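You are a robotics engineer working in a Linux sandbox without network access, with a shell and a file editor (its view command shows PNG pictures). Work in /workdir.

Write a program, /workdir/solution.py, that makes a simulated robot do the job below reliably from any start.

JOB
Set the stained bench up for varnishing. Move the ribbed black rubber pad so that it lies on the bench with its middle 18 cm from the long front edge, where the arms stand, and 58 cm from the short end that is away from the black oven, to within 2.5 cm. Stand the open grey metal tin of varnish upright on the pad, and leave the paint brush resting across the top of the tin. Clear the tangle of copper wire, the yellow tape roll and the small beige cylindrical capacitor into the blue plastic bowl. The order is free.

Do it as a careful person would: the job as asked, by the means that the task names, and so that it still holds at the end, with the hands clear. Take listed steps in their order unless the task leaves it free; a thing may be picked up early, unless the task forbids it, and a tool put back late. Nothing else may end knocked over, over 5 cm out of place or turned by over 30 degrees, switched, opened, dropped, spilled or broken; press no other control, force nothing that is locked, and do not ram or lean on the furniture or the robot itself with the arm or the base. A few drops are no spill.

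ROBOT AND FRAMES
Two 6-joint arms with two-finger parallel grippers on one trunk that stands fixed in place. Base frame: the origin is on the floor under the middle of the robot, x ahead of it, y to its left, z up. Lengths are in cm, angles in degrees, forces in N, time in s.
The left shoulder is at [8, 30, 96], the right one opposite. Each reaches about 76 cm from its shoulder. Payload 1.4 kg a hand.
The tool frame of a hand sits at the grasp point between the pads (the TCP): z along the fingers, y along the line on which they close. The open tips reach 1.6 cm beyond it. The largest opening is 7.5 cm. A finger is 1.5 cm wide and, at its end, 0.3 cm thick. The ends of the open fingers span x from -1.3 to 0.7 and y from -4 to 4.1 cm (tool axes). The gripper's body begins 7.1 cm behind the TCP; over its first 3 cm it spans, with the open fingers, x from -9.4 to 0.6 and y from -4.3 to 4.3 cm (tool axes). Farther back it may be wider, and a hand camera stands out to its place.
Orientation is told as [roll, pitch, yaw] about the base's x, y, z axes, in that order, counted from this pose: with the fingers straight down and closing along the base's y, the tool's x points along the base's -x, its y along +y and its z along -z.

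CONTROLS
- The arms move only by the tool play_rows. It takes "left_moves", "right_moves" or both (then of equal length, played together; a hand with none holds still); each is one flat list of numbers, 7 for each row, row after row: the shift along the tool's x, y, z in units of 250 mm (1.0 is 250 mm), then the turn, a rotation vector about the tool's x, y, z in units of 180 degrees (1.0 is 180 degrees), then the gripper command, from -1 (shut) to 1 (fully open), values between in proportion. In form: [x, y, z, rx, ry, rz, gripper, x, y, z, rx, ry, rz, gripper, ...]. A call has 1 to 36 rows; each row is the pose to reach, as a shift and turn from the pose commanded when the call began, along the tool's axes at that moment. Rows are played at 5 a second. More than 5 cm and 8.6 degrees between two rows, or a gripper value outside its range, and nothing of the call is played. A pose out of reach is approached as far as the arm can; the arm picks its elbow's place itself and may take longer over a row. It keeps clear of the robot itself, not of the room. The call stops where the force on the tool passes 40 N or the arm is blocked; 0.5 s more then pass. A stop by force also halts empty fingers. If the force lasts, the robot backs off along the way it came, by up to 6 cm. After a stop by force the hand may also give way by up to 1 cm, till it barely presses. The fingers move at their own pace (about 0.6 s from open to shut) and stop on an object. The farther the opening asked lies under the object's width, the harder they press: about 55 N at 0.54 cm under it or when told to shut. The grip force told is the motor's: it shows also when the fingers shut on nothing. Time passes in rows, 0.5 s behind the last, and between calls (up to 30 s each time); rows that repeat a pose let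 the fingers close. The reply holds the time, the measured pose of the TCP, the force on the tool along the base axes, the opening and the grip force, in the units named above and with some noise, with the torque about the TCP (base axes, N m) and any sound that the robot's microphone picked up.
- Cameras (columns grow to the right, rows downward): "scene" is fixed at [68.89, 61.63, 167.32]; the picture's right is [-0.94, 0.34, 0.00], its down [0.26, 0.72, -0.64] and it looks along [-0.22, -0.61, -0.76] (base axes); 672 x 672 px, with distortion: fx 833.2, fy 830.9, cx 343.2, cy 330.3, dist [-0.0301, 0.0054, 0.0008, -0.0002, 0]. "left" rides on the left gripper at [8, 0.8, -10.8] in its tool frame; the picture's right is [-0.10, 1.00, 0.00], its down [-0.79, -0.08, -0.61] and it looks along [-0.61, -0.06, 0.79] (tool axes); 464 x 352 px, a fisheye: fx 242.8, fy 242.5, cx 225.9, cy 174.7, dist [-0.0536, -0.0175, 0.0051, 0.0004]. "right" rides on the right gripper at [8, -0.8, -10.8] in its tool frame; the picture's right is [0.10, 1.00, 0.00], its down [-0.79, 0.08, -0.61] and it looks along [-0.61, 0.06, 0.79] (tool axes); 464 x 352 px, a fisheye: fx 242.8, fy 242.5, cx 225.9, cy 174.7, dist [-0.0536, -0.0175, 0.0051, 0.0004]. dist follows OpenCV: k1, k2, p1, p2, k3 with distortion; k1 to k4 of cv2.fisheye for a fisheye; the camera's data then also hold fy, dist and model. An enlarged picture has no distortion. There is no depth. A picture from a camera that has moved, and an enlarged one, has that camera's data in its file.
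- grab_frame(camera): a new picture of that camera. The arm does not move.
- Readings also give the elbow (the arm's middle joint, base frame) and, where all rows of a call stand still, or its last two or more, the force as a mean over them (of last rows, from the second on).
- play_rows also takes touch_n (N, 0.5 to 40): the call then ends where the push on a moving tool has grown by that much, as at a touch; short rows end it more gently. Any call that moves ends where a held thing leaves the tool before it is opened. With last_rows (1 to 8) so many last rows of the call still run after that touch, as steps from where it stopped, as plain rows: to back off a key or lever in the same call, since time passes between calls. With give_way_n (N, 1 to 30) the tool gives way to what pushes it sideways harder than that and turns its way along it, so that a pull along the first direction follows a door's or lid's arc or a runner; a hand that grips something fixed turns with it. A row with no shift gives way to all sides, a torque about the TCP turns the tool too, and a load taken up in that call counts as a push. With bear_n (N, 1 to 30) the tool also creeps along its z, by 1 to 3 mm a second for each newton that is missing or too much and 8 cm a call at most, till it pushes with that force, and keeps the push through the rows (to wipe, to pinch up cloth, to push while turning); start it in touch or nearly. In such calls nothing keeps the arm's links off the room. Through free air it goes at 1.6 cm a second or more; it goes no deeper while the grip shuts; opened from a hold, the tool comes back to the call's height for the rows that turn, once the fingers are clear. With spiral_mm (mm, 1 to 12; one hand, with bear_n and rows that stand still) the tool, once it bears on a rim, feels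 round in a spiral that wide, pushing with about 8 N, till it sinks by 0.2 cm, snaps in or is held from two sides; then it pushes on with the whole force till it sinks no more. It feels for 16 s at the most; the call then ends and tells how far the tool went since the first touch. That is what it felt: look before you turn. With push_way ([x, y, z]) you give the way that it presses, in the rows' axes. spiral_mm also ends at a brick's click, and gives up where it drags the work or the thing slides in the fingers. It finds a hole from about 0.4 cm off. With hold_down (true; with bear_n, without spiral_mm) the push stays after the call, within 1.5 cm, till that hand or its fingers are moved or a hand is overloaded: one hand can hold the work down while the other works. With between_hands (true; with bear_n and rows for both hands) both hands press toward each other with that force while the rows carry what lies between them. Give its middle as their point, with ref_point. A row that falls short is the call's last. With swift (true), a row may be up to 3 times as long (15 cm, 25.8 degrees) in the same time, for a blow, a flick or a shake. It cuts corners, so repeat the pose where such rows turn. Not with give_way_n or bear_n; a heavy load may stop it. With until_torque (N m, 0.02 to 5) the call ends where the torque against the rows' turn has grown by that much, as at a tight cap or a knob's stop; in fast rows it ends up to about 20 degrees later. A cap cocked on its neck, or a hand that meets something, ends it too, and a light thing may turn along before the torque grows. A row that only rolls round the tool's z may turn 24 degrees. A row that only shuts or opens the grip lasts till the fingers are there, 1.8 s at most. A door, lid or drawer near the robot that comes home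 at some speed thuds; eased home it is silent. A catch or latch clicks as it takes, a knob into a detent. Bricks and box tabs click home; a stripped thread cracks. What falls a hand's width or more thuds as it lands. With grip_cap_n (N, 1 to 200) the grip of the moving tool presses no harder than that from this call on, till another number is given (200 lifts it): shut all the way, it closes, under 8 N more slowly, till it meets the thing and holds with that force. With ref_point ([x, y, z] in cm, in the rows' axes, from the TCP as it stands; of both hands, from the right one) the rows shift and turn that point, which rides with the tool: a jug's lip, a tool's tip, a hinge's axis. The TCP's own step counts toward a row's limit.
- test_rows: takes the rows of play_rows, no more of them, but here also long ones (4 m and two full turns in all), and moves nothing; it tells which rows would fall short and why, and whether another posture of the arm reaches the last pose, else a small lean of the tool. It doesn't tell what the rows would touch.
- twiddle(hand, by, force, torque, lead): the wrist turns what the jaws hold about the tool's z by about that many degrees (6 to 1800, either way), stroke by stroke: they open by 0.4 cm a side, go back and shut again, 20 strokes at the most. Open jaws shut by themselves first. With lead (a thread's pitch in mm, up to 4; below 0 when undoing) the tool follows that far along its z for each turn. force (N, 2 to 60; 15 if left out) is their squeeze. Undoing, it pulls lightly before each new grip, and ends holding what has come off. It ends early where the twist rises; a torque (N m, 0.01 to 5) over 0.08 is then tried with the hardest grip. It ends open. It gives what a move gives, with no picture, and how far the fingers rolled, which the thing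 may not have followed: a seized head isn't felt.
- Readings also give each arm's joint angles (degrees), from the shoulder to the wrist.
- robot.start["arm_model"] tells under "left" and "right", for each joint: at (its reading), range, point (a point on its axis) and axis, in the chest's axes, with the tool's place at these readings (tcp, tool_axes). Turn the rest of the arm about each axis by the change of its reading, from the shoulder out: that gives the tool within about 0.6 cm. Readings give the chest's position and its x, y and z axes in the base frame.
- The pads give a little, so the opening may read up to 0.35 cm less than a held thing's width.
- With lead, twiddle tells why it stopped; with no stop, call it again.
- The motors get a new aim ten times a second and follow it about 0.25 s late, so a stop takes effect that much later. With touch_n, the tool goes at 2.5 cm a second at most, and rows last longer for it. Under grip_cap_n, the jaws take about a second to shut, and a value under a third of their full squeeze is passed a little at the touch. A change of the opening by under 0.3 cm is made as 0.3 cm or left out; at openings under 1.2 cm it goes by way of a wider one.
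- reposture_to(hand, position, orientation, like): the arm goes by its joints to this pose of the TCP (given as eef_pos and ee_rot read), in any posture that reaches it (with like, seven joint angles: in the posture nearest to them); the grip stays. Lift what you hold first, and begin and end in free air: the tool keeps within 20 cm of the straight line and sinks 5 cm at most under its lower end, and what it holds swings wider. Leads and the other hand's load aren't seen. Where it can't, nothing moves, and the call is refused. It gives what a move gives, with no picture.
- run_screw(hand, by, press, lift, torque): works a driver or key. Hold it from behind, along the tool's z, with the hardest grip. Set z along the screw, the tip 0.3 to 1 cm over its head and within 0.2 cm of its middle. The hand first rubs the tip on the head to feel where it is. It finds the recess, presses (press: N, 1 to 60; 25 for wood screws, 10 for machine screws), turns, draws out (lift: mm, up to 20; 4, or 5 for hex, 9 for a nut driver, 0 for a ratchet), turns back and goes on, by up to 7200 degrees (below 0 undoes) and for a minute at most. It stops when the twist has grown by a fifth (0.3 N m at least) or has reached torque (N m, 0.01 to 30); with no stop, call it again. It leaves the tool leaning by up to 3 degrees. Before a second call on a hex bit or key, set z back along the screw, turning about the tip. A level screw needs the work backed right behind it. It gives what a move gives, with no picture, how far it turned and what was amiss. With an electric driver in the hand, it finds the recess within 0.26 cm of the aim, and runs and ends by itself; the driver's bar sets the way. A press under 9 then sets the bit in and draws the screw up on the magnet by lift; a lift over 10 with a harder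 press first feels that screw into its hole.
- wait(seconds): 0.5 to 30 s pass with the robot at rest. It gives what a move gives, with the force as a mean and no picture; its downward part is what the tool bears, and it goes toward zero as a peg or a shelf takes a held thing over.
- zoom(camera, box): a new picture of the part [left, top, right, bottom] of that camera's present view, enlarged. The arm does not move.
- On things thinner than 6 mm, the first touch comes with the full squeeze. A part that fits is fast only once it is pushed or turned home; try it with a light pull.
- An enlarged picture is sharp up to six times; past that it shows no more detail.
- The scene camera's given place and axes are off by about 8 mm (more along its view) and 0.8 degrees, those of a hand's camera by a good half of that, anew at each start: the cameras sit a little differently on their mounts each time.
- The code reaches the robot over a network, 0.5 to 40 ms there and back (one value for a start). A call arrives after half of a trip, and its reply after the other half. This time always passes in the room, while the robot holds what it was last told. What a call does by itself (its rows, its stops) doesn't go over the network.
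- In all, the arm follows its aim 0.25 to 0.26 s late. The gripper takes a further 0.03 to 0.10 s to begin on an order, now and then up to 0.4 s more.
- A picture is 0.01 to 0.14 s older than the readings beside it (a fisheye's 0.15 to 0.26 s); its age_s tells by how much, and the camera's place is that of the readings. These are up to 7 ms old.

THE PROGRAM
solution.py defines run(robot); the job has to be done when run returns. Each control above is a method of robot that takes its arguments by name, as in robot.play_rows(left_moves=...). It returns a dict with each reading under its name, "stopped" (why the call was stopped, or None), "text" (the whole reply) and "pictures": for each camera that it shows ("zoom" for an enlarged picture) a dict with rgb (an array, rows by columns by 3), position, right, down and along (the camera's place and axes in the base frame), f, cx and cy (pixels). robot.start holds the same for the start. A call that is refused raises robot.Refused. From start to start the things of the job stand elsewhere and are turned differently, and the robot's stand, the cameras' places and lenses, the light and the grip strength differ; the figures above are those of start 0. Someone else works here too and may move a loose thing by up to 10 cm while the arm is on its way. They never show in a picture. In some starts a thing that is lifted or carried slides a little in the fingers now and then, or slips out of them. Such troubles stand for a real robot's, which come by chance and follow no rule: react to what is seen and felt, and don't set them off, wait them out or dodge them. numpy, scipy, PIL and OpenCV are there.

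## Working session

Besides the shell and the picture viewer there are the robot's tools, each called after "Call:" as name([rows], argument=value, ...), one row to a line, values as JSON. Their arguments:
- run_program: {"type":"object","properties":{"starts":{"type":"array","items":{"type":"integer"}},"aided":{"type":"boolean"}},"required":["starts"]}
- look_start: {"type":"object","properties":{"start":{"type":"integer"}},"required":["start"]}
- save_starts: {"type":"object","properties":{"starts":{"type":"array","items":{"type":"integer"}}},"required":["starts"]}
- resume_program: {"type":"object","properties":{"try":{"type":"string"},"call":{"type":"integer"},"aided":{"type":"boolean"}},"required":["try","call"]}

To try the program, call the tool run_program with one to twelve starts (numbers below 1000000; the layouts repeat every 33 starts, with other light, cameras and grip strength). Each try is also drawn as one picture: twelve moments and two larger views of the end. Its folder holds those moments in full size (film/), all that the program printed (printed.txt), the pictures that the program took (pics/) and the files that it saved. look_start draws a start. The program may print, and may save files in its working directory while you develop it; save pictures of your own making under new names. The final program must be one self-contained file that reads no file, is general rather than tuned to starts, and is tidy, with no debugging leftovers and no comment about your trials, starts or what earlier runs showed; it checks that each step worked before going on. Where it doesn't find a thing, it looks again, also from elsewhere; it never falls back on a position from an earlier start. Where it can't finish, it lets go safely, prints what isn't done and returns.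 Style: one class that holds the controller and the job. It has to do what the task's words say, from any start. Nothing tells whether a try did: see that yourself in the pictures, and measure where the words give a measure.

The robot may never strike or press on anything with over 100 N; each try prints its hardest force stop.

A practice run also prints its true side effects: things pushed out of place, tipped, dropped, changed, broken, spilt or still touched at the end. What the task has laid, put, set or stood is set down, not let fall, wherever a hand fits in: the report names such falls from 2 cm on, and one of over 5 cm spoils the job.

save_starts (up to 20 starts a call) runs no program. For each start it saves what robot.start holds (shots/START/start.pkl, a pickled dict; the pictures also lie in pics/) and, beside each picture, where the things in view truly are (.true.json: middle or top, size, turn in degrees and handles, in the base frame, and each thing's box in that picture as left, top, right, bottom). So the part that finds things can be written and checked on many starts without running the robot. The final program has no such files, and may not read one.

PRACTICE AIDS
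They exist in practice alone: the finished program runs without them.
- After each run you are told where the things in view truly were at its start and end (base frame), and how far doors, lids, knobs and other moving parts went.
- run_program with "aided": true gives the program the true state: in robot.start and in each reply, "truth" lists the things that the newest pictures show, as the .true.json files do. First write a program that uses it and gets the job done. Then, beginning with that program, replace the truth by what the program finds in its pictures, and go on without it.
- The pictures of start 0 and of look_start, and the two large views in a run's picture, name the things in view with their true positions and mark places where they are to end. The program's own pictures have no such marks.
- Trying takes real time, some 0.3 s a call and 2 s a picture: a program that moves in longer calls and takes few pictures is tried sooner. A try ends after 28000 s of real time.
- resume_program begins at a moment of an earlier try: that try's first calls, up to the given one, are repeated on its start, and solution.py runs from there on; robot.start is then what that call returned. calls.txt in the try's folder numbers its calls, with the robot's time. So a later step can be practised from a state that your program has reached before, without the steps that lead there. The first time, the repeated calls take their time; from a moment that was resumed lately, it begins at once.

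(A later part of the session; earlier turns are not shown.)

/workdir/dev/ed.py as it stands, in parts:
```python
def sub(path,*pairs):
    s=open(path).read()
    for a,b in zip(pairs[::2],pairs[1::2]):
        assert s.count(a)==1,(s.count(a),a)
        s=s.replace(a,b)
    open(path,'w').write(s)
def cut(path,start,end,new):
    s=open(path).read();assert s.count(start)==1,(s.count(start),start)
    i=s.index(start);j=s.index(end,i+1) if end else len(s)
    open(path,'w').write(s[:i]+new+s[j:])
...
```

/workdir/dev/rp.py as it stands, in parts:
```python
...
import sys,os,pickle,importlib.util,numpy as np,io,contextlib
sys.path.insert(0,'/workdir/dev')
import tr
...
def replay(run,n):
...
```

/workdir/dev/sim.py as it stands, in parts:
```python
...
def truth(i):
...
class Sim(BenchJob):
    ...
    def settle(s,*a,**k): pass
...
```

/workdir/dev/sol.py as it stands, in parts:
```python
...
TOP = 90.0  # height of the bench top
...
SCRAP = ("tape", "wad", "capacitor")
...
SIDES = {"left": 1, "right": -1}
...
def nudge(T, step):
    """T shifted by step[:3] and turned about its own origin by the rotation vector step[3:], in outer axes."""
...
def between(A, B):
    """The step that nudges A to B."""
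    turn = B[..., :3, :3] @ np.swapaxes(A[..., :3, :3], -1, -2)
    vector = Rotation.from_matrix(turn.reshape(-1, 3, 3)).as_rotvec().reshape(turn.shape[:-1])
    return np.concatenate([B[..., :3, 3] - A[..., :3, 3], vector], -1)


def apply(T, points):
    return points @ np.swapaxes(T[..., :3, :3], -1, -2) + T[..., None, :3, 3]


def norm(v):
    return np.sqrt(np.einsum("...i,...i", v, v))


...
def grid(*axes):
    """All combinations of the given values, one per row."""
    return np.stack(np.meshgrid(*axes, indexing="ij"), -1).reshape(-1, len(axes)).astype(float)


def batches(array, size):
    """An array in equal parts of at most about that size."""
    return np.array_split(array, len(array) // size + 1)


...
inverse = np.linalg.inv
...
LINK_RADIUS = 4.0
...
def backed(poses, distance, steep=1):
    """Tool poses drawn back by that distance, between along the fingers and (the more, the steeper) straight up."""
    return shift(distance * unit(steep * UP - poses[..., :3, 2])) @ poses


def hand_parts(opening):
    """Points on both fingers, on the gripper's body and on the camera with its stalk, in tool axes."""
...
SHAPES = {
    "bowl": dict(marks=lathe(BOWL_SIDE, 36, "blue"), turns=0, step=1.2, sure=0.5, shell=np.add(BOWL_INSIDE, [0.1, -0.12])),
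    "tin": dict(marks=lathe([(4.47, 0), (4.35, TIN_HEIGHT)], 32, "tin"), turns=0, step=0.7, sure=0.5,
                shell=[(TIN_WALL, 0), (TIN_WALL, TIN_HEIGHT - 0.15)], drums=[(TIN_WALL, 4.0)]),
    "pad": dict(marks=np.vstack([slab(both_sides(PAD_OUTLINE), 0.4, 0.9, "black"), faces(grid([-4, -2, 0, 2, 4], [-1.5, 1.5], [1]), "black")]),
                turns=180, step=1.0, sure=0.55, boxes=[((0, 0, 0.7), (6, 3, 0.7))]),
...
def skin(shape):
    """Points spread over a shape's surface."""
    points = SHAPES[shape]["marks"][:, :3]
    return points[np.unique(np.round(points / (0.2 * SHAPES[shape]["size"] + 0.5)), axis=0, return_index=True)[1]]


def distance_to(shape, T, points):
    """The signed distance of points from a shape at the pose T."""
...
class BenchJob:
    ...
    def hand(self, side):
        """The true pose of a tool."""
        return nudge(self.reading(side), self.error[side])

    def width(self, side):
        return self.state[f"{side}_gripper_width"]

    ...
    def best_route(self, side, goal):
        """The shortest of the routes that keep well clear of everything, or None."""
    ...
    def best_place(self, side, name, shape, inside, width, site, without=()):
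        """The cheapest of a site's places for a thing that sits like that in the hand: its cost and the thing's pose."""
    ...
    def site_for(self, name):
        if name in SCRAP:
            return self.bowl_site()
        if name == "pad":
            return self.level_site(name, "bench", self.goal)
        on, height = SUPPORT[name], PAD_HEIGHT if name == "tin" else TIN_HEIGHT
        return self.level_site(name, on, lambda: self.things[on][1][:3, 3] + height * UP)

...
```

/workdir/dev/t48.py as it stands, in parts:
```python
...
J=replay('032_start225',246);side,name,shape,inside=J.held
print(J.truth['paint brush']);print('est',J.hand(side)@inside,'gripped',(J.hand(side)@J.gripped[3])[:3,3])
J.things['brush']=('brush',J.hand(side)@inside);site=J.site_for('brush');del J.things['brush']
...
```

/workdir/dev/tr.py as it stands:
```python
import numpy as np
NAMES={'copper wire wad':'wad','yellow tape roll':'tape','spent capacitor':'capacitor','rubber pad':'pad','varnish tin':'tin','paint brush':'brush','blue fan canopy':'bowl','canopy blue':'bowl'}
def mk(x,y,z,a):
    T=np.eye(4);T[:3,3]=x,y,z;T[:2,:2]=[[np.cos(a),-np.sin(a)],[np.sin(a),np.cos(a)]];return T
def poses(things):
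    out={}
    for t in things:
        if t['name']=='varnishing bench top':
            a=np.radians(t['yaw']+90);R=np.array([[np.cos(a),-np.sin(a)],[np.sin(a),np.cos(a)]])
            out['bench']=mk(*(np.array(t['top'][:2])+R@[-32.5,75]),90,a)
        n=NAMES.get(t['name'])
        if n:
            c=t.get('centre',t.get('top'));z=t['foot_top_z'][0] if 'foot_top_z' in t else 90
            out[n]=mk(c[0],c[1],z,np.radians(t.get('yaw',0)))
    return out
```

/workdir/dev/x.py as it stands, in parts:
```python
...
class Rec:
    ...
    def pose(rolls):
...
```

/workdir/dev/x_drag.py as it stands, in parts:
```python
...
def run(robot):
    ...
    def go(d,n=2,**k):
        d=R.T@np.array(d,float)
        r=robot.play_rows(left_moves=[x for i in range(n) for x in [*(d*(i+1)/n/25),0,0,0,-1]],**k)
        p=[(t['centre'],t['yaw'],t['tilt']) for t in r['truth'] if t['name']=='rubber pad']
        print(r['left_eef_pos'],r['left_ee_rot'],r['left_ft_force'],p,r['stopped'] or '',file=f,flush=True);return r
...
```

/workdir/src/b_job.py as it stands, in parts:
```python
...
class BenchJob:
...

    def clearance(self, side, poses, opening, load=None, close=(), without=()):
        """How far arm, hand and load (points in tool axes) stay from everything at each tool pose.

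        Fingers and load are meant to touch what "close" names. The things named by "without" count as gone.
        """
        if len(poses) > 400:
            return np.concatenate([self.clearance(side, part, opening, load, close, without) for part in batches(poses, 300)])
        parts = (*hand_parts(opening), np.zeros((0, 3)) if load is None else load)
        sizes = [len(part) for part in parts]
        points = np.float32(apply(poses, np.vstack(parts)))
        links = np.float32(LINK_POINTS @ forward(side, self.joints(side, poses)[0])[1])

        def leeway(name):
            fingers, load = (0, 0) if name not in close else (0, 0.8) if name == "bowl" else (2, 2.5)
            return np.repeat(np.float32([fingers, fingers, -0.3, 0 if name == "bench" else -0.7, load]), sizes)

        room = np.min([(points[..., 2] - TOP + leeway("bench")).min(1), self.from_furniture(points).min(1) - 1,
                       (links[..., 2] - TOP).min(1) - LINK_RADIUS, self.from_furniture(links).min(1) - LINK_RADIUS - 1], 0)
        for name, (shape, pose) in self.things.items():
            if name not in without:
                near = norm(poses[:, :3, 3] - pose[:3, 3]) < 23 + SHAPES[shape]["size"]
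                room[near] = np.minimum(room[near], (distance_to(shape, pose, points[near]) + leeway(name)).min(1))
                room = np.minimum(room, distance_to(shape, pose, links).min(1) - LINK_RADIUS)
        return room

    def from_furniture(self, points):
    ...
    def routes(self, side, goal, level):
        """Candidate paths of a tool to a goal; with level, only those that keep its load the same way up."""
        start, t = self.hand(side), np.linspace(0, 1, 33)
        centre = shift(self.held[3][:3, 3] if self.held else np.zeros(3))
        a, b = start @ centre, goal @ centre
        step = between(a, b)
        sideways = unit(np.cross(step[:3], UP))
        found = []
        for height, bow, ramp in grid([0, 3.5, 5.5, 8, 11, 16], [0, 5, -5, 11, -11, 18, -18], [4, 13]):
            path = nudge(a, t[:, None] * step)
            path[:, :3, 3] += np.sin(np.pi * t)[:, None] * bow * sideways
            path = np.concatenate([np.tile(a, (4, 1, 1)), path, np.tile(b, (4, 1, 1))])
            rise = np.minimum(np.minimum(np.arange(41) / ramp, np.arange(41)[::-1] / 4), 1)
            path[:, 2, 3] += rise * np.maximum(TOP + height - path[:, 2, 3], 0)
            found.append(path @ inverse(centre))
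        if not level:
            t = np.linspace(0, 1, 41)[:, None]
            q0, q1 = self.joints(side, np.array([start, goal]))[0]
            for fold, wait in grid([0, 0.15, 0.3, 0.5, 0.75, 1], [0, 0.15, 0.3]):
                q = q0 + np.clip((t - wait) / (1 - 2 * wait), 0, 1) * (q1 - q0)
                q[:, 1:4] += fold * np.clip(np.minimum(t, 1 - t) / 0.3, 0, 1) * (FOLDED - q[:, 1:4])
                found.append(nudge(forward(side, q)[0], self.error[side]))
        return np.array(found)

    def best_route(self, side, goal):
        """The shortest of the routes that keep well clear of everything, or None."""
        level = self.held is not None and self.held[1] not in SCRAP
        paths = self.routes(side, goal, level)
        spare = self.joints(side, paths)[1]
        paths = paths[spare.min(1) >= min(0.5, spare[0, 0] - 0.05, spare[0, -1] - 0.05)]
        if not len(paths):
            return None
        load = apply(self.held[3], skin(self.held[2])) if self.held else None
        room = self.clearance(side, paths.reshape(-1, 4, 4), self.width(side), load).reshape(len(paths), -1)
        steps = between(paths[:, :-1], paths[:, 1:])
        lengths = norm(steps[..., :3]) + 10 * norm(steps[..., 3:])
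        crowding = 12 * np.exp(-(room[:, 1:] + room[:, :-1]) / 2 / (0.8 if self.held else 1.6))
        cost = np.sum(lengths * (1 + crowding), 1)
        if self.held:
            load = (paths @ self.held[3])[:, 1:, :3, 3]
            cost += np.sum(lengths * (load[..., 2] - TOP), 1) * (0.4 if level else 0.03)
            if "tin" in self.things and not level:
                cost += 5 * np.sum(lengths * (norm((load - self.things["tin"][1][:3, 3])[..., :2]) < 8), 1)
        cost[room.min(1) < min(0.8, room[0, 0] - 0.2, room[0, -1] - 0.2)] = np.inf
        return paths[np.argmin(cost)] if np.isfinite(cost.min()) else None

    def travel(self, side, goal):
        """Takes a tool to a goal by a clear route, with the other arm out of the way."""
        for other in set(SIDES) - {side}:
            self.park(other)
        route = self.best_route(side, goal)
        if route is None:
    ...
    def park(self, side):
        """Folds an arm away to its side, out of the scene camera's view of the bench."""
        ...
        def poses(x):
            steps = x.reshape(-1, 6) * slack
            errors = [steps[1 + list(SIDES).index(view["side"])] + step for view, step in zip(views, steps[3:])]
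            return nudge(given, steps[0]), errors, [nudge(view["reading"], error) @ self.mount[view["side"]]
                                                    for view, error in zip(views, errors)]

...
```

```bash
cd /workdir && cat > dev/t50.py <<'E'
import sys;sys.path.insert(0,'/workdir/dev')
from rp import *
import sol
from sol import *
j=replay('037_start234',224)
for k in ('varnish tin','paint brush','rubber pad'): print(j.truth[k])
side,name,shape,inside=j.held
j.things['brush']=shape,j.hand(side)@inside
site=j.site_for('brush');j.things.pop('brush')
cost,place=j.best_place(side,name,shape,inside,j.width(side),site)
goal=backed(place@inverse(inside),site['back'],site['steep'])
r=j.best_route(side,goal)
load=apply(inside,skin(shape))
for T in r[::2]:
    pts=apply(T,load);d=distance_to(*j.things['tin'],pts)
    hp=[distance_to(*j.things['tin'],apply(T,p)).min() for p in hand_parts(2.2)]
    print(T[:3,3],'low',pts[:,2].min().round(1),'hi',pts[:,2].max().round(1),'d',d.min().round(1),pts[d.argmin()],np.array(hp))
L=pickle.load(open('/workdir/runs/037_start234/log.pkl','rb'))
for i in range(218,232):
    for t in L[i][2].get('truth',[]):
        if t['name'] in('paint brush',): print(i,{k:v for k,v in t.items() if k not in('name','box','boxes')})
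E
time OMP_NUM_THREADS=1 python3 dev/t50.py; sed -n 215,400p src/a_head.py
```

```text
{'name': 'varnish tin', 'centre': [54.2, -7.9, 95.1], 'size': [9.0, 9.0, 7.5], 'yaw': 68.0, 'tilt': 0, 'foot_top_z': [91.4, 98.9]}
{'name': 'paint brush', 'centre': [49.1, 20.6, 93.1], 'size': [22.0, 5.1, 1.7], 'yaw': -69.0, 'tilt': 1, 'foot_top_z': [92.1, 94.0], 'handles': [[46.8, 26.6, 93.1]]}
{'name': 'rubber pad', 'centre': [53.1, -7.1, 90.7], 'size': [12.0, 6.0, 1.4], 'yaw': -176.0, 'tilt': 0, 'foot_top_z': [90.0, 91.4]}
[47.76 24.51 93.91] low 92.4 hi 93.7 d 13.6 [50.53 10.13 93.37] [25.92 25.43 26.16 36.39]
[47.76 24.51 93.91] low 92.4 hi 93.7 d 13.6 [50.53 10.13 93.37] [25.92 25.43 26.16 36.39]
[47.76 24.51 93.91] low 92.4 hi 93.7 d 13.6 [50.53 10.13 93.37] [25.92 25.43 26.16 36.39]
[48.81 22.87 94.52] low 93.0 hi 94.4 d 11.9 [51.89  8.55 93.98] [24.4  23.81 24.46 34.63]
[49.82 21.22 95.12] low 93.6 hi 95.0 d 10.3 [53.22  6.97 94.59] [22.95 22.17 22.84 32.9 ]
[50.76 19.56 95.73] low 94.2 hi 95.6 d 8.8 [54.47  5.4  95.21] [21.57 20.63 21.3  31.19]
[51.6  17.9  96.34] low 94.8 hi 96.2 d 7.4 [55.61  3.82 95.82] [20.27 19.17 19.87 29.52]
[52.3  16.22 96.95] low 95.4 hi 96.8 d 6.2 [56.62  2.23 96.43] [18.79 17.66 18.57 27.89]
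[52.84 14.52 97.55] low 96.0 hi 97.4 d 5.1 [57.46  0.63 97.05] [17.16 15.92 17.4  26.3 ]
[53.2  12.81 98.16] low 96.7 hi 98.0 d 4.1 [58.13 -0.98 97.66] [15.52 14.18 16.38 24.75]
[53.38 11.08 98.77] low 97.3 hi 98.6 d 3.2 [58.61 -2.6  98.28] [13.85 12.44 15.52 23.27]
[53.37  9.33 99.37] low 97.9 hi 99.2 d 2.4 [58.89 -4.23 98.89] [12.15 10.69 14.7  21.85]
[53.17  7.56 99.98] low 98.5 hi 99.8 d 1.7 [57.98 -4.35 99.51] [10.42  8.93 13.92 20.54]
[ 52.8    5.78 100.59] low 99.1 hi 100.4 d 1.5 [ 57.87  -6.03 100.13] [ 8.69  7.21 13.19 19.34]
[ 52.26   3.98 101.2 ] low 99.7 hi 101.1 d 1.3 [53.91 -2.55 99.86] [ 7.01  5.6  12.59 18.31]
[ 51.6    2.16 101.8 ] low 100.3 hi 101.7 d 1.8 [ 53.38  -4.33 100.47] [ 5.47  4.27 12.15 17.48]
[ 50.82   0.34 102.41] low 101.0 hi 102.3 d 2.3 [ 51.64  -4.01 101.23] [ 4.26  3.47 11.88 16.87]
[ 49.98  -1.49 103.02] low 101.6 hi 102.9 d 3.3 [ 50.89  -5.82 101.84] [ 3.47  3.1  11.66 16.43]
[ 49.1   -3.33 103.62] low 102.2 hi 103.5 d 3.8 [ 58.68 -10.49 102.2 ] [ 3.32  3.32 11.61 16.16]
[ 49.1   -3.33 103.62] low 102.2 hi 103.5 d 3.8 [ 58.68 -10.49 102.2 ] [ 3.32  3.32 11.61 16.16]
[ 49.1   -3.33 103.62] low 102.2 hi 103.5 d 3.8 [ 58.68 -10.49 102.2 ] [ 3.32  3.32 11.61 16.16]
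218 {'centre': [49.2, 20.5, 90.8], 'size': [22.0, 5.1, 1.7], 'yaw': -68.0, 'tilt': 1, 'foot_top_z': [89.9, 91.8], 'handles': [[46.8, 26.5, 90.8]]}
219 {'centre': [49.2, 20.5, 90.8], 'size': [22.0, 5.1, 1.7], 'yaw': -68.0, 'tilt': 1, 'foot_top_z': [89.9, 91.8], 'handles': [[46.8, 26.5, 90.8]]}
220 {'centre': [49.2, 20.5, 90.8], 'size': [22.0, 5.1, 1.7], 'yaw': -68.0, 'tilt': 1, 'foot_top_z': [89.9, 91.8], 'handles': [[46.9, 26.5, 90.8]]}
221 {'centre': [48.7, 20.6, 91.9], 'size': [22.0, 5.1, 1.7], 'yaw': -69.0, 'tilt': 2, 'foot_top_z': [90.8, 93.1], 'handles': [[46.4, 26.5, 92.0]]}
222 {'centre': [49.1, 20.6, 93.0], 'size': [22.0, 5.1, 1.7], 'yaw': -69.0, 'tilt': 1, 'foot_top_z': [92.0, 94.0], 'handles': [[46.8, 26.6, 93.0]]}
223 {'centre': [49.1, 20.6, 93.1], 'size': [22.0, 5.1, 1.7], 'yaw': -69.0, 'tilt': 1, 'foot_top_z': [92.1, 94.0], 'handles': [[46.8, 26.6, 93.1]]}
224 {'centre': [49.1, 20.6, 93.1], 'size': [22.0, 5.1, 1.7], 'yaw': -69.0, 'tilt': 1, 'foot_top_z': [92.1, 94.0], 'handles': [[46.8, 26.6, 93.1]]}
225 {'centre': [52.1, 16.3, 95.1], 'size': [22.0, 5.1, 1.7], 'yaw': -65.0, 'tilt': 2, 'foot_top_z': [93.9, 96.2], 'handles': [[49.4, 22.2, 95.1]]}
226 {'centre': [55.4, 8.4, 97.6], 'size': [22.0, 5.1, 1.7], 'yaw': -59.0, 'tilt': 3, 'foot_top_z': [96.3, 98.9], 'handles': [[52.1, 13.9, 97.7]]}
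227 {'centre': [54.9, 1.5, 99.8], 'size': [22.0, 5.1, 1.7], 'yaw': -51.0, 'tilt': 4, 'foot_top_z': [98.3, 101.2], 'handles': [[50.9, 6.5, 100.0]]}
228 {'centre': [52.0, -5.0, 101.7], 'size': [22.0, 5.1, 1.7], 'yaw': -49.0, 'tilt': 4, 'foot_top_z': [100.3, 103.2], 'handles': [[47.8, -0.1, 101.9]]}
229 {'centre': [52.0, -5.0, 101.8], 'size': [22.0, 5.1, 1.7], 'yaw': -49.0, 'tilt': 4, 'foot_top_z': [100.3, 103.2], 'handles': [[47.8, -0.2, 102.0]]}
230 {'centre': [52.0, -5.0, 101.8], 'size': [22.0, 5.1, 1.7], 'yaw': -49.0, 'tilt': 4, 'foot_top_z': [100.3, 103.2], 'handles': [[47.8, -0.2, 102.0]]}
231 {'centre': [52.0, -5.0, 101.8], 'size': [22.0, 5.1, 1.7], 'yaw': -49.0, 'tilt': 4, 'foot_top_z': [100.3, 103.2], 'handles': [[47.8, -0.2, 102.0]]}
PAINT_LOW, PAINT_HIGH = np.float32(list(PAINTS.values())).transpose(1, 0, 2)
PAINT_SLACK = np.float32([0.25, 0.05, 0.07])
OUTLINE, CREASE, FACE = 0, 1, 2


def marks(points, tangents, normals, other_normals, paint, kind=OUTLINE):
    """Samples of a model: on an edge between two faces with the given normals, or (FACE) inside its outline."""
    columns = np.broadcast_arrays(points, tangents, normals, other_normals)
    return np.hstack([*columns, np.tile([PAINT_INDEX[paint], kind], (len(points), 1))])


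def lathe(profile, facets, paint):
    """Marks of a round body whose side runs through the (radius, height) pairs, from the bottom up."""
    profile = np.array([(0, profile[0][1])] + profile + [(0, profile[-1][1])], float)
    normals = unit(np.diff(profile, axis=0))[:, ::-1] * [1, -1]
    angles, half = np.arange(facets) * 2 * np.pi / facets, np.pi / facets

    def ring(pair, extra=0.0):
        return np.c_[pair[0] * np.cos(angles + extra), pair[0] * np.sin(angles + extra), np.full(facets, pair[1])]

    last = len(profile) - 2
    rows = [marks(ring(profile[i]), ring((1, 0), np.pi / 2), ring(normals[i - 1]), ring(normals[i]), paint,
                  CREASE if i == last else OUTLINE) for i in range(1, last + 1)]
    for i in range(1, last):
        for point, way in zip(*along(profile[i:i + 2], 2 * half * profile[:, 0].max())):
            rows.append(marks(ring(point), ring(way), ring(normals[i], -half), ring(normals[i], half), paint))
    return np.vstack(rows)


def slab(outline, low, high, paint, spacing=0.9):
    """Marks of a flat body along a part of its outline, which runs anticlockwise."""
    points, ways = along(np.c_[outline, np.zeros(len(outline))], spacing)
    out = np.cross(ways, UP)
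    return np.vstack([marks(points + low * UP, ways, -UP, out, paint), marks(points + high * UP, ways, out, UP, paint)])


def faces(points, paint):
    return marks(points, UP, UP, UP, paint, FACE)


def oval(length, width, turn=0.0):
    angles = np.linspace(0, 2 * np.pi, 25)
    return np.c_[length * np.cos(angles), width * np.sin(angles)] @ spin(2, turn)[:2, :2].T / 2


def both_sides(half):
    """An outline from its first half, by mirroring that in the x axis."""
    return half + [(x, -y) for x, y in reversed(half)]


def finger_marks():
    edge = [(-1.9, 3.75, -0.4), (-1.3, 3.75, 0.45), (-0.4, 3.75, 1.55), (0.55, 3.75, 1.58), (0.6, 3.95, 1.6),
            (0.6, 4.07, 1.4), (0.6, 4.43, -0.6), (0.6, 4.95, -2.0)]
    points, ways = along(edge, 0.15)
    out = unit(points - [0.3, 3.9, 0.2])
    return np.vstack([marks(points * m, ways * m, out * m, np.array([1.0, 0, 0]), "finger", CREASE)
                      for m in ([1, 1, 1], [1, -1, 1])])


def lying(rows, radius, length):
    """The marks of a round body, laid on its side along x."""
    T = shift(-length / 2, 0, radius) @ spin(1, np.pi / 2)
    turned = (rows[:, 3:12].reshape(-1, 3) @ T[:3, :3].T).reshape(-1, 9)
    return np.hstack([apply(T, rows[:, :3]), turned, rows[:, 12:]])


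BOWL_SIDE = [(4.1, 0.0), (5.7, 1.5), (6.45, 3.8), (7.4, 7.95)]
BOWL_INSIDE = [(0, 0.4), (3.8, 0.4), (5.3, 1.9), (6.2, 4.0), (7.15, 8.0)]
PAD_HEIGHT, TIN_HEIGHT, TIN_WALL, BRUSH_BALANCE = 1.4, 7.5, 4.35, 2.2
FLAT = {"pad": PAD_HEIGHT, "brush": 1.6, "tape": 1.8, "wad": 1.0}  # the heights of the shapes that a finger can draw
HANDLE = [(2.2, 2.45), (0, 2.0), (-2, 1.15), (-3, 1.0), (-6, 1.4), (-8, 1.55), (-9.5, 1.4), (-10.5, 0.95), (-11, 0.2)]
PAD_OUTLINE = [(-5.85, 0), (-5.85, -2.2), (-5.6, -2.65), (-5.15, -2.85), (5.15, -2.85), (5.6, -2.65), (5.85, -2.2),
               (5.85, 0)]
TAPE_MARKS = lathe([(1.98, 0), (1.98, 1.75)], 20, "yellow")
CAPACITOR_MARKS = np.vstack([lathe([(1.4, 0), (1.4, 5.35)], 16, "beige"), faces(grid([0], [0], range(1, 5)), "beige")])

# Each shape stands on its own z = 0. Its marks are fitted to pictures; a fit counts from the score "sure" on. "turns"
# is the angle after which it looks the same. Its boxes, drums and shell are what the hand keeps clear of.
SHAPES = {
    "bowl": dict(marks=lathe(BOWL_SIDE, 36, "blue"), turns=0, step=1.2, sure=0.5, shell=np.add(BOWL_INSIDE, [0.1, -0.12])),
    "tin": dict(marks=lathe([(4.47, 0), (4.35, TIN_HEIGHT)], 32, "tin"), turns=0, step=0.7, sure=0.5,
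                shell=[(TIN_WALL, 0), (TIN_WALL, TIN_HEIGHT - 0.15)], drums=[(TIN_WALL, 4.0)]),
    "pad": dict(marks=np.vstack([slab(both_sides(PAD_OUTLINE), 0.4, 0.9, "black"), faces(grid([-4, -2, 0, 2, 4], [-1.5, 1.5], [1]), "black")]),
                turns=180, step=1.0, sure=0.55, boxes=[((0, 0, 0.7), (6, 3, 0.7))]),
    "brush": dict(marks=np.vstack([slab(both_sides(HANDLE), 0.55, 1.1, "handle", 1.3),
                                   slab([(2.2, -2.5), (5.8, -2.5)], 0.4, 1.3, "steel"),
                                   slab([(5.8, 2.5), (2.2, 2.5)], 0.4, 1.3, "steel"),
                                   slab([(5.8, -2.55), (11, -2.55), (11, 2.55), (5.8, 2.55)], 0.3, 1.3, "bristle"),
                                   marks(grid([5.8], range(-2, 3), [1.6]), (0, 1, 0), (-1, 0, 0), UP, "bristle", CREASE),
                                   marks(grid([2.2], range(-2, 3), [1.6]), (0, 1, 0), (-1, 0, 0), UP, "steel", CREASE),
                                   faces(grid([-8, -6, -4, -2, 0], [0], [1]), "handle")]),
                  turns=360, step=1.0, sure=0.48,
                  boxes=[((-6.3, 0, 0.85), (4.7, 1.55, 0.85)), ((4.7, 0, 0.85), (6.3, 2.55, 0.85))]),
    "tape": dict(marks=TAPE_MARKS, turns=0, step=0.5, sure=0.5, drums=[(2.0, 1.8)]),
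    "tape on edge": dict(marks=lying(TAPE_MARKS, 2.0, 1.8), turns=180, step=0.5, sure=0.55,
                         boxes=[((0, 0, 2), (0.9, 2, 2))]),
    "capacitor": dict(marks=CAPACITOR_MARKS, turns=0, step=0.4, sure=0.47, drums=[(1.4, 5.5), (0.7, 6.4)]),
    "capacitor lying": dict(marks=lying(CAPACITOR_MARKS, 1.4, 5.35), turns=180, step=0.5, sure=0.58,
                            boxes=[((0, 0, 1.4), (3.2, 1.4, 1.4))]),
    "wad": dict(marks=slab(oval(2.8, 1.9, -18 * DEG), 0.3, 0.8, "copper", 0.35), turns=180, step=0.5, sure=0.35,
                boxes=[((0, 0, 0.55), (1.6, 1.1, 0.55))]),
    "fingers": dict(marks=finger_marks(), turns=0, step=0.3, sure=0.4),
}
for entry in SHAPES.values():
    entry["marks"] = np.float32(np.random.default_rng(0).permutation(entry["marks"]))
    entry["size"] = norm(entry["marks"][:, :2]).max()
# The shapes that each thing can take, in the order in which the things are looked for.
THINGS = {"bowl": ["bowl"], "tape": ["tape", "tape on edge"], "tin": ["tin"], "pad": ["pad"], "brush": ["brush"],
          "wad": ["wad"], "capacitor": ["capacitor", "capacitor lying"]}


def balance(name):
    """The point of a thing's underside on which it balances, as a pose in its own axes."""
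    return shift(BRUSH_BALANCE * (name == "brush"), 0, 0)


@functools.cache
def skin(shape):
    """Points spread over a shape's surface."""
    points = SHAPES[shape]["marks"][:, :3]
    return points[np.unique(np.round(points / (0.2 * SHAPES[shape]["size"] + 0.5)), axis=0, return_index=True)[1]]


def distance_to(shape, T, points):
    """The signed distance of points from a shape at the pose T."""
    shape = SHAPES[shape]
    local = (points - np.float32(T[:3, 3])) @ np.float32(T[:3, :3])
    section = np.stack([norm(local[..., :2]), local[..., 2]], -1)
    found = [box_distance(local, middle, half) for middle, half in shape.get("boxes", [])]
    found += [box_distance(section, (0, high / 2), (radius, high / 2)) for radius, high in shape.get("drums", [])]
    for a, b in itertools.pairwise(np.float32(shape.get("shell", []))):
        part = np.clip((section - a) @ (b - a) / ((b - a) @ (b - a)), 0, 1)
        found.append(norm(section - a - part[..., None] * (b - a)) - 0.15)
    return np.min(found, axis=0)


@functools.cache
def grips(shape):
    """Ways to take a shape. For each: the tool's pose in the shape's axes as the fingers come down, and once the shape
    has turned square to them; the opening to come with; the width held; and a cost."""
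    turns = np.arange(0, 360, 10)
    if shape == "tin":
        turn, lean, wall = grid(turns * DEG, np.arange(0, 75, 3) * DEG, [-1, 1]).T
        deep = np.interp(lean, [30 * DEG, 70 * DEG], [2.2, 1.5])
        middle = shift(0.3 * deep * np.tan(lean), wall * TIN_WALL, 0)
        T = with_tips_at(spin(2, turn) @ middle @ pointing(0, lean) @ shift(-0.1, 0, -1.1), 0.3, TIN_HEIGHT - deep)
        return T, T, 3.6 + 0 * lean, 0.3 + 0 * lean, 0 * lean
    both = np.array([0, 180])
    # Each spot: place along x, turns of the hand, greatest skew, slopes of the closing line, width, tips' height, cost.
    spots = {
        "pad": [(x, both, 12, [0], 6.0, 0.25, 0.04 * x * x) for x in (-4.6, -3, -1.5, 0, 1.5, 3, 4.6)],
        "brush": [(x, both, 22, np.array([-25, 0, 25]) / width, width, 0.25, cost)
                  for x, width, cost in ((3.2, 5.0, 0), (4.8, 5.0, 0.6), (7.5, 5.0, 3), (-3, 2.0, 4), (-8, 3.1, 8))],
        "tape": [(0, turns, 0, [-8, 0, 8], 4.0, 0.25, 0)],
        "tape on edge": [(0, both + 90, 20, [-10, 0, 10], 1.8, 1.5, 0)],
        "capacitor": [(0, turns, 0, [-10, 0, 10], 2.8, tips, cost) for tips, cost in ((2.4, 0), (3.6, 1.5))],
        "capacitor lying": [(0, both, 24, [-20, -10, 0, 10, 20], 2.8, 0.4, 0)],
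        "wad": [(0, both, 21, [0], 2.2, -0.05, 0), (0, both + 90, 21, [0], 3.0, -0.05, 3)],
    }[shape]
    found = []
    for x, ways, most, slopes, width, tips, cost in spots:
        skews = np.unique(np.linspace(-most, most, 7 if shape == "wad" else 5))
        turn, skew, lean, roll = (grid(ways, skews, np.arange(-20, 64, 3), slopes) * DEG).T
        opening = min(OPEN, width + 2.8)
        ahead = shift(-0.1, 0, -0.6 if shape == "wad" else -1.1)
        coming, holding = (with_tips_at(shift(x, 0, 0) @ pointing(angle, lean, roll) @ ahead, opening, tips)
                           for angle in (turn + skew, turn))
        cost = cost + 8 * np.abs(roll) + (30 if shape in ("wad", "pad") else 15) * skew ** 2
        found.append((coming, holding, opening + 0 * lean, width + 0 * lean, cost))
    return tuple(np.concatenate(column) for column in zip(*found))


def with_tips_at(T, opening, height):
    tips = grid([-0.5, 0.6], [-opening / 2, opening / 2], [1.6])
    return shift(0, 0, height - apply(T, tips)[..., 2].min(-1)) @ T


# ----------------------------------------------------------------------------------------------------------- pictures

def make_view(picture):
    """A picture with its lens and its camera's pose."""
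    pose = shift(picture["position"])
    axes = np.array([picture["right"], picture["down"], picture["along"]], float).T
    pose[:3, :3] = Rotation.from_matrix(axes).as_matrix()
    return dict(colours=tones(np.asarray(picture["rgb"])), pose=pose, model=picture.get("model"),
                dist=picture.get("dist"), f=np.array([picture["f"], picture.get("fy", picture["f"])]),
real	0m1.224s
user	0m0.940s
sys	0m0.222s
```

```bash
cd /workdir && cat dev/sim.py && cat dev/ed.py && cat build.sh
```

```text
"""kinematic dry run of the whole job from true positions"""
import sys;sys.path.insert(0,'/workdir/dev')
import os,sol,pickle,json,tr,time,numpy as np,io,contextlib
from sol import *
np.set_printoptions(precision=1,suppress=True,linewidth=200)
def truth(i):
    T={}
    for k in (i,i+33,i-33):
        for c in ['scene','left','right']:
            try:
                for a,b in tr.poses(json.load(open(f'/workdir/shots/{k}/pics/000_{c}.true.json'))['things']).items(): T.setdefault(a,b)
            except FileNotFoundError: pass
    T.setdefault('bowl',shift(*{5:(52,-8),13:(55,-10),24:(56,-12)}.get(i,(50,-20)),90))
    return T
class Rob:
    Refused=ZeroDivisionError
class Sim(BenchJob):
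    def __init__(s,i,seed=None):
        r=Rob();r.start=pickle.load(open(f'/workdir/shots/{i}/start.pkl','rb'));super().__init__(r);s.state=dict(s.state)
        T=truth(i);s.bench=T['bench'];s.length=94.5;s.measured=True;s.map={'a':1};s.located=set(SIDES);s.notes=[];s.minroom=9
        s.things={n:(n,T[n]) for n in THINGS};s.at={x:s.reading(x) for x in SIDES}
        s.error={'left':np.r_[-.3,.8,-.65,np.array([1.9,2.5,-.6])*DEG],'right':np.r_[.1,-.2,-.7,np.array([-1,2,-1.3])*DEG]}
        if seed is not None:
            g=np.random.default_rng(seed+100*i)
            for _ in range(200):
                n=list(THINGS)[g.integers(7)];a=g.uniform(0,6.3);P=shift(*(g.uniform(5,10)*np.array([np.cos(a),np.sin(a),0])))@T[n];pts=apply(P,skin(n))
                if s.on_top(pts,1).all() and all(distance_to(m,T[m],pts).min()>1 and distance_to(n,P,apply(T[m],skin(m))).min()>1 for m in THINGS if m!=n):
                    s.things[n]=n,P;s.notes.append('[%s %s]'%(n,P[:2,3]));break
        for x in SIDES: s.at[x]=forward(x,np.r_[SIDES[x]*90*DEG,FOLDED,0,0])[0];s.command[x]=s.at[x];s.parked.add(x)
    def reading(s,side): return s.at[side] if hasattr(s,'at') else super().reading(side)
    def play(s,side,commands,openings,**k):
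        commands=nudge(commands,-s.trim[side])
        sp=solve(side,commands)[1].min()
        if sp<-.5: s.notes.append('REACH%.1f'%sp)
        s.at[side]=commands[-1];s.command[side]=nudge(commands[-1],s.trim[side]);s.opening[side]=openings[-1]
        if k.get('grip_cap_n'): s.state[side+'_gripper_width']=s.w
        elif not(s.held and openings[-1]==0): s.state[side+'_gripper_width']=openings[-1]
    def settle(s,*a,**k): pass
    def survey(s): pass
    def inspect(s):
        for x in SIDES: s.park(x)
    def hand_look(s,side): return {'a':1}
    def scene_look(s,*a): return {'a':1}
    def track(s,*a):
        s.nn=getattr(s,'nn',0);return 0
    def fit_held(s,v): return 0
    def carry_out(s,name,site,plan):
        sh,P=s.things[name];g=grips(sh);s.w=g[3][plan[2]];T=P@g[0][plan[2]]
        x=' x%.0f'%(g[0][plan[2]]@[0,0,1.1,1])[0] if name in('brush','pad') else ''
        s.notes.append('%s%s>%s %s %.0f° %.1f'%(name[:3],x,site['on'][:3] if site['back']>5 or len(site['choices'])<99 else 'ASIDE',plan[1][0].upper(),np.arccos(-T[2,2])/DEG,plan[0])+(' h%.1f'%(apply(plan[3],skin(sh))[:,2].min()-90.4) if site['on']=='bowl' else ''))
        super().carry_out(name,site,plan)
    def draw_nearer(s,n):
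        a=s.things[n][1];super().draw_nearer(n);s.notes.append('DRAW %s %s'%(n,(s.things[n][1]-a)[:2,3]))
def go(a):
    i,seed=a;t=time.time();J=Sim(i,seed);f=io.StringIO()
    with contextlib.redirect_stdout(f): J.work()
    msg=[l for l in f.getvalue().split('\n') if l and 'is set up' not in l]
    notes=J.notes if msg or os.environ.get('FULL') else [x for x in J.notes if x[0] in '[DR' or 'ASIDE' in x]
    return '%2d %3.0fs %s%s'%(i,time.time()-t,' | '.join(notes),'\n      !! '+'; '.join(dict.fromkeys(msg)) if msg else '')
if __name__=='__main__':
    from multiprocessing import Pool
    L=eval(sys.argv[1]);seeds=eval(sys.argv[2]) if len(sys.argv)>2 else [None]
    with Pool(2) as p:
        for r in p.imap(go,[(i,x) for x in seeds for i in L]): print(r,flush=True)
def sub(path,*pairs):
    s=open(path).read()
    for a,b in zip(pairs[::2],pairs[1::2]):
        assert s.count(a)==1,(s.count(a),a)
        s=s.replace(a,b)
    open(path,'w').write(s)
def cut(path,start,end,new):
    s=open(path).read();assert s.count(start)==1,(s.count(start),start)
    i=s.index(start);j=s.index(end,i+1) if end else len(s)
    open(path,'w').write(s[:i]+new+s[j:])
A,B,C='/workdir/src/a_head.py','/workdir/src/b_job.py','/workdir/src/c_work.py'
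#!/bin/bash
# usage: build.sh [dev tail]
cd /workdir
cat src/a_head.py src/b_job.py src/c_work.py > dev/sol.py
cp dev/sol.py solution.py
if [ -n "$1" ]; then cat dev/$1.py >> solution.py; fi
```

```bash
cd /workdir && python3 - <<'E'
import sys;sys.path.insert(0,'dev')
from ed import *
sub('/workdir/dev/sim.py',"    def settle(s,*a,**k): pass\n","""    def settle(s,*a,**k): pass
    def travel(s,side,goal):
        if os.environ.get('ROUTES'):
            for o in set(SIDES)-{side}: s.park(o)
            r=s.best_route(side,goal)
            if r is not None:
                r=np.concatenate([r,nudge(r[:-1],between(r[:-1],r[1:])/2)])
                pts=np.vstack(list(hand_parts(s.width(side)))+([apply(s.held[3],skin(s.held[2]))] if s.held else []))
                d={n:distance_to(*s.things[n],apply(r,pts)).min(1) for n in s.things}
                tight=['%s %.1f'%(n[:3],v.min()) for n,v in d.items() if v.min()<min(2.5,v[0]-.3,v[40]-.3)]
                top=' up%.0f'%((r@s.held[3])[:,2,3].max()-TOP) if s.held and s.held[1] not in SCRAP else ''
                if tight or top: s.notes.append('R(%s%s: %s)'%(s.held[1][:3] if s.held else '-',top,','.join(tight)))
        super().travel(side,goal)
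""")
E
./build.sh && time ROUTES=1 OMP_NUM_THREADS=1 python3 dev/sim.py "list(range(33))" | cut -c1-260
```

```text
Still running in the background as job /tmp/bash_jobs.1000/ea5bf62f0074 (pid 10544).
```

```bash
cat /tmp/bash_jobs.1000/ea5bf62f0074/stdout /tmp/bash_jobs.1000/ea5bf62f0074/stderr | cut -c1-240
```

```text
 0  34s R(pad up3: ) | R(tin up4: pad 1.9) | R(bru up12: tin 1.2)
 1  44s R(wad: bow 2.1) | R(pad up3: ) | R(tin up4: bru 2.0,pad 2.2) | R(bru up12: tin 2.4)
 2  70s R(wad: bow 2.2) | DRAW pad [-9.8 -0.1] | tin>ASIDE L 30° 1.9 | R(tin up2: ) | R(pad up3: ) | R(tin up4: pad 2.1) | R(bru up12: tin 1.5)
 3  43s R(pad up3: ) | R(tin up4: pad 2.4) | R(bru up12: tin 1.2)
 4  46s R(pad up3: ) | R(tin up4: pad 2.3) | R(bru up12: tin 0.9)
 5  48s R(pad up3: ) | R(tin up4: pad 2.2) | R(bru up12: tin 0.8)
 6  48s tin>ASIDE L 36° 2.1 | R(tin up2: ) | R(pad up3: ) | R(tin up4: pad 2.1) | R(bru up12: tin 1.6)
 7  42s R(wad: bow 2.5) | DRAW pad [-5.7  0.7] | R(pad up3: ) | R(tin up4: pad 2.2) | R(bru up12: tin 1.3)
 8  51s R(pad up3: ) | R(tin up4: bru 1.9,pad 2.2) | R(bru up12: tin 0.9)
 9  34s R(wad: bow 2.5) | R(pad up3: ) | R(tin up4: pad 2.1) | R(bru up12: tin 1.3)
10  50s R(pad up3: ) | R(tin up4: ) | R(bru up12: tin 1.3)
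11 128s R(cap: bow 2.2) | DRAW pad [-15.7   2. ] | R(pad up3: ) | R(tin up4: pad 2.1) | R(bru up12: tin 1.2)
12  65s R(-: tin 0.8) | DRAW pad [-6.8 -2.3] | R(pad up3: ) | R(tin up4: pad 2.1) | R(bru up12: tin 1.4)
13  43s R(pad up3: ) | R(tin up4: pad 2.0) | R(bru up12: tin 1.2)
14  52s R(pad up4: tin 0.9) | R(tin up4: pad 2.0) | R(bru up12: tin 2.0)
15  42s R(pad up3: ) | R(tin up4: pad 2.3) | R(bru up12: tin 1.2)
16  59s R(pad up3: ) | R(tin up4: pad 2.0) | R(bru up12: tin 2.4)
17  39s R(pad up3: ) | R(tin up4: pad 1.9) | R(bru up12: tin 1.1)
18  35s R(pad up3: tin 1.2) | R(tin up4: pad 2.0) | R(bru up12: tin 1.4)
19  48s R(pad up3: ) | R(tin up4: pad 2.2) | R(bru up12: tin 1.7)
20  56s R(pad up3: ) | R(tin up4: pad 2.0) | R(bru up12: tin 0.8)
21  43s R(pad up3: ) | R(tin up4: pad 2.0) | R(bru up12: tin 1.6)
22  40s R(pad up3: ) | R(tin up4: pad 2.4) | R(bru up12: tin 1.9)
23  45s R(pad up3: ) | R(tin up4: pad 2.3) | R(bru up12: tin 1.0)
24  40s R(pad up3: ) | R(tin up4: pad 2.0) | R(bru up12: tin 0.8)
25  43s R(pad up3: ) | R(tin up4: pad 1.9) | R(bru up12: tin 1.3)
26  40s R(tap: bow 2.2) | R(pad up3: ) | R(tin up4: pad 2.4) | R(bru up12: tin 1.6)
27  45s R(pad up3: ) | R(tin up4: pad 2.1) | R(bru up12: tin 0.9)
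28  46s R(pad up3: ) | R(tin up4: pad 2.1) | R(bru up12: tin 1.2)
29  50s R(pad up3: ) | R(tin up4: pad 2.2) | R(bru up12: tin 1.9)
30  82s DRAW pad [-10.8   4.4] | R(pad up3: ) | R(tin up4: pad 2.0) | R(bru up12: tin 0.9)
31  52s R(pad up3: ) | R(tin up4: pad 1.8) | R(bru up12: tin 0.9)
32  63s DRAW pad [-8.5  5.3] | R(pad up3: bow 2.2) | R(tin up4: pad 2.1) | R(bru up12: tin 2.4)

real	14m19.122s
user	27m13.260s
sys	0m7.927s
```

```bash
cd /workdir && python3 - <<'E'
import sys;sys.path.insert(0,'dev')
from ed import *
sub(B,'''    def clearance(self, side, poses, opening, load=None, close=(), without=()):
        """How far arm, hand and load (points in tool axes) stay from everything at each tool pose.

        Fingers and load are meant to touch what "close" names. The things named by "without" count as gone.
        """
        if len(poses) > 400:
            return np.concatenate([self.clearance(side, part, opening, load, close, without) for part in batches(poses, 300)])
''','''    def clearance(self, side, poses, opening, load=None, close=(), without=(), berth=1):
        """How far arm, hand and load (points in tool axes) stay from everything at each tool pose.

        Fingers and load are meant to touch what "close" names. The things named by "without" count as gone. The tin,
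        which could spill, counts as nearer by the factor berth.
        """
        if len(poses) > 400:
            return np.concatenate([self.clearance(side, part, opening, load, close, without, berth)
                                   for part in batches(poses, 300)])
''','''                near = norm(poses[:, :3, 3] - pose[:3, 3]) < 23 + SHAPES[shape]["size"]
                room[near] = np.minimum(room[near], (distance_to(shape, pose, points[near]) + leeway(name)).min(1))
                room = np.minimum(room, distance_to(shape, pose, links).min(1) - LINK_RADIUS)
''','''                near = norm(poses[:, :3, 3] - pose[:3, 3]) < 23 + SHAPES[shape]["size"]
                gap = distance_to(shape, pose, links).min(1) - LINK_RADIUS
                gap[near] = np.minimum(gap[near], (distance_to(shape, pose, points[near]) + leeway(name)).min(1))
                room = np.minimum(room, gap / (berth if name == "tin" else 1))
''','grid([0, 3.5, 5.5, 8, 11, 16], [0, 5','grid([0, 3.5, 5.5, 8, 11, 13.5, 17], [0, 5')
cut(B,'''        room = self.clearance(side, paths.reshape(-1, 4, 4), self.width(side), load)''','''    def travel(''','''        steps = between(paths[:, :-1], paths[:, 1:])
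        lengths = norm(steps[..., :3]) + 10 * norm(steps[..., 3:])
        weights = np.ones_like(lengths)
        if self.held:
            places = (paths @ self.held[3])[:, 1:, :3, 3]
            weights += (places[..., 2] - TOP) * (0.4 if level else 0.03)
            if "tin" in self.things and not level:
                weights += 5 * (norm((places - self.things["tin"][1][:3, 3])[..., :2]) < 8)
        for berth in (3, 2, 1):
            room = self.clearance(side, paths.reshape(-1, 4, 4), self.width(side), load, berth=berth).reshape(-1, 41)
            crowding = 12 * np.exp(-(room[:, 1:] + room[:, :-1]) / 2 / (0.8 if self.held else 1.6))
            clear = room.min(1) >= min(0.8, room[0, 0] - 0.2 / berth, room[0, -1] - 0.2 / berth)
            if clear.any():
                return paths[clear][np.argmin(np.sum(lengths * (weights + crowding), 1)[clear])]
        return None

''')
E
./build.sh && time ROUTES=1 OMP_NUM_THREADS=1 python3 dev/sim.py "[0,4,5,12,14,18,20,23,24,30]" | cut -c1-260
```

```text
 0  35s R(pad up3: ) | R(tin up4: pad 1.9) | R(bru up12: tin 2.4)
 4  50s R(pad up3: ) | R(tin up4: pad 2.3) | R(bru up14: )
 5  53s R(pad up3: ) | R(tin up4: pad 2.2) | R(bru up14: )
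12  68s R(-: tin 0.8) | DRAW pad [-6.8 -2.3] | R(pad up3: ) | R(tin up4: pad 2.1) | R(bru up12: tin 2.4)
14  57s R(-: bow 1.9) | R(pad up6: tin 2.0) | R(tin up4: pad 2.0) | R(bru up12: )
18  37s R(pad up6: bow 1.9) | R(tin up4: pad 2.0) | R(bru up12: tin 1.8)
20  61s R(pad up3: ) | R(tin up4: pad 2.0) | R(bru up14: )
23  47s R(pad up3: ) | R(tin up4: pad 2.3) | R(bru up14: )
24  47s R(pad up3: ) | R(tin up4: pad 2.0) | R(bru up14: )
30  85s DRAW pad [-10.8   4.4] | R(pad up3: ) | R(tin up4: pad 2.0) | R(bru up14: )
real	4m52.622s
user	8m49.310s
sys	0m4.567s
```

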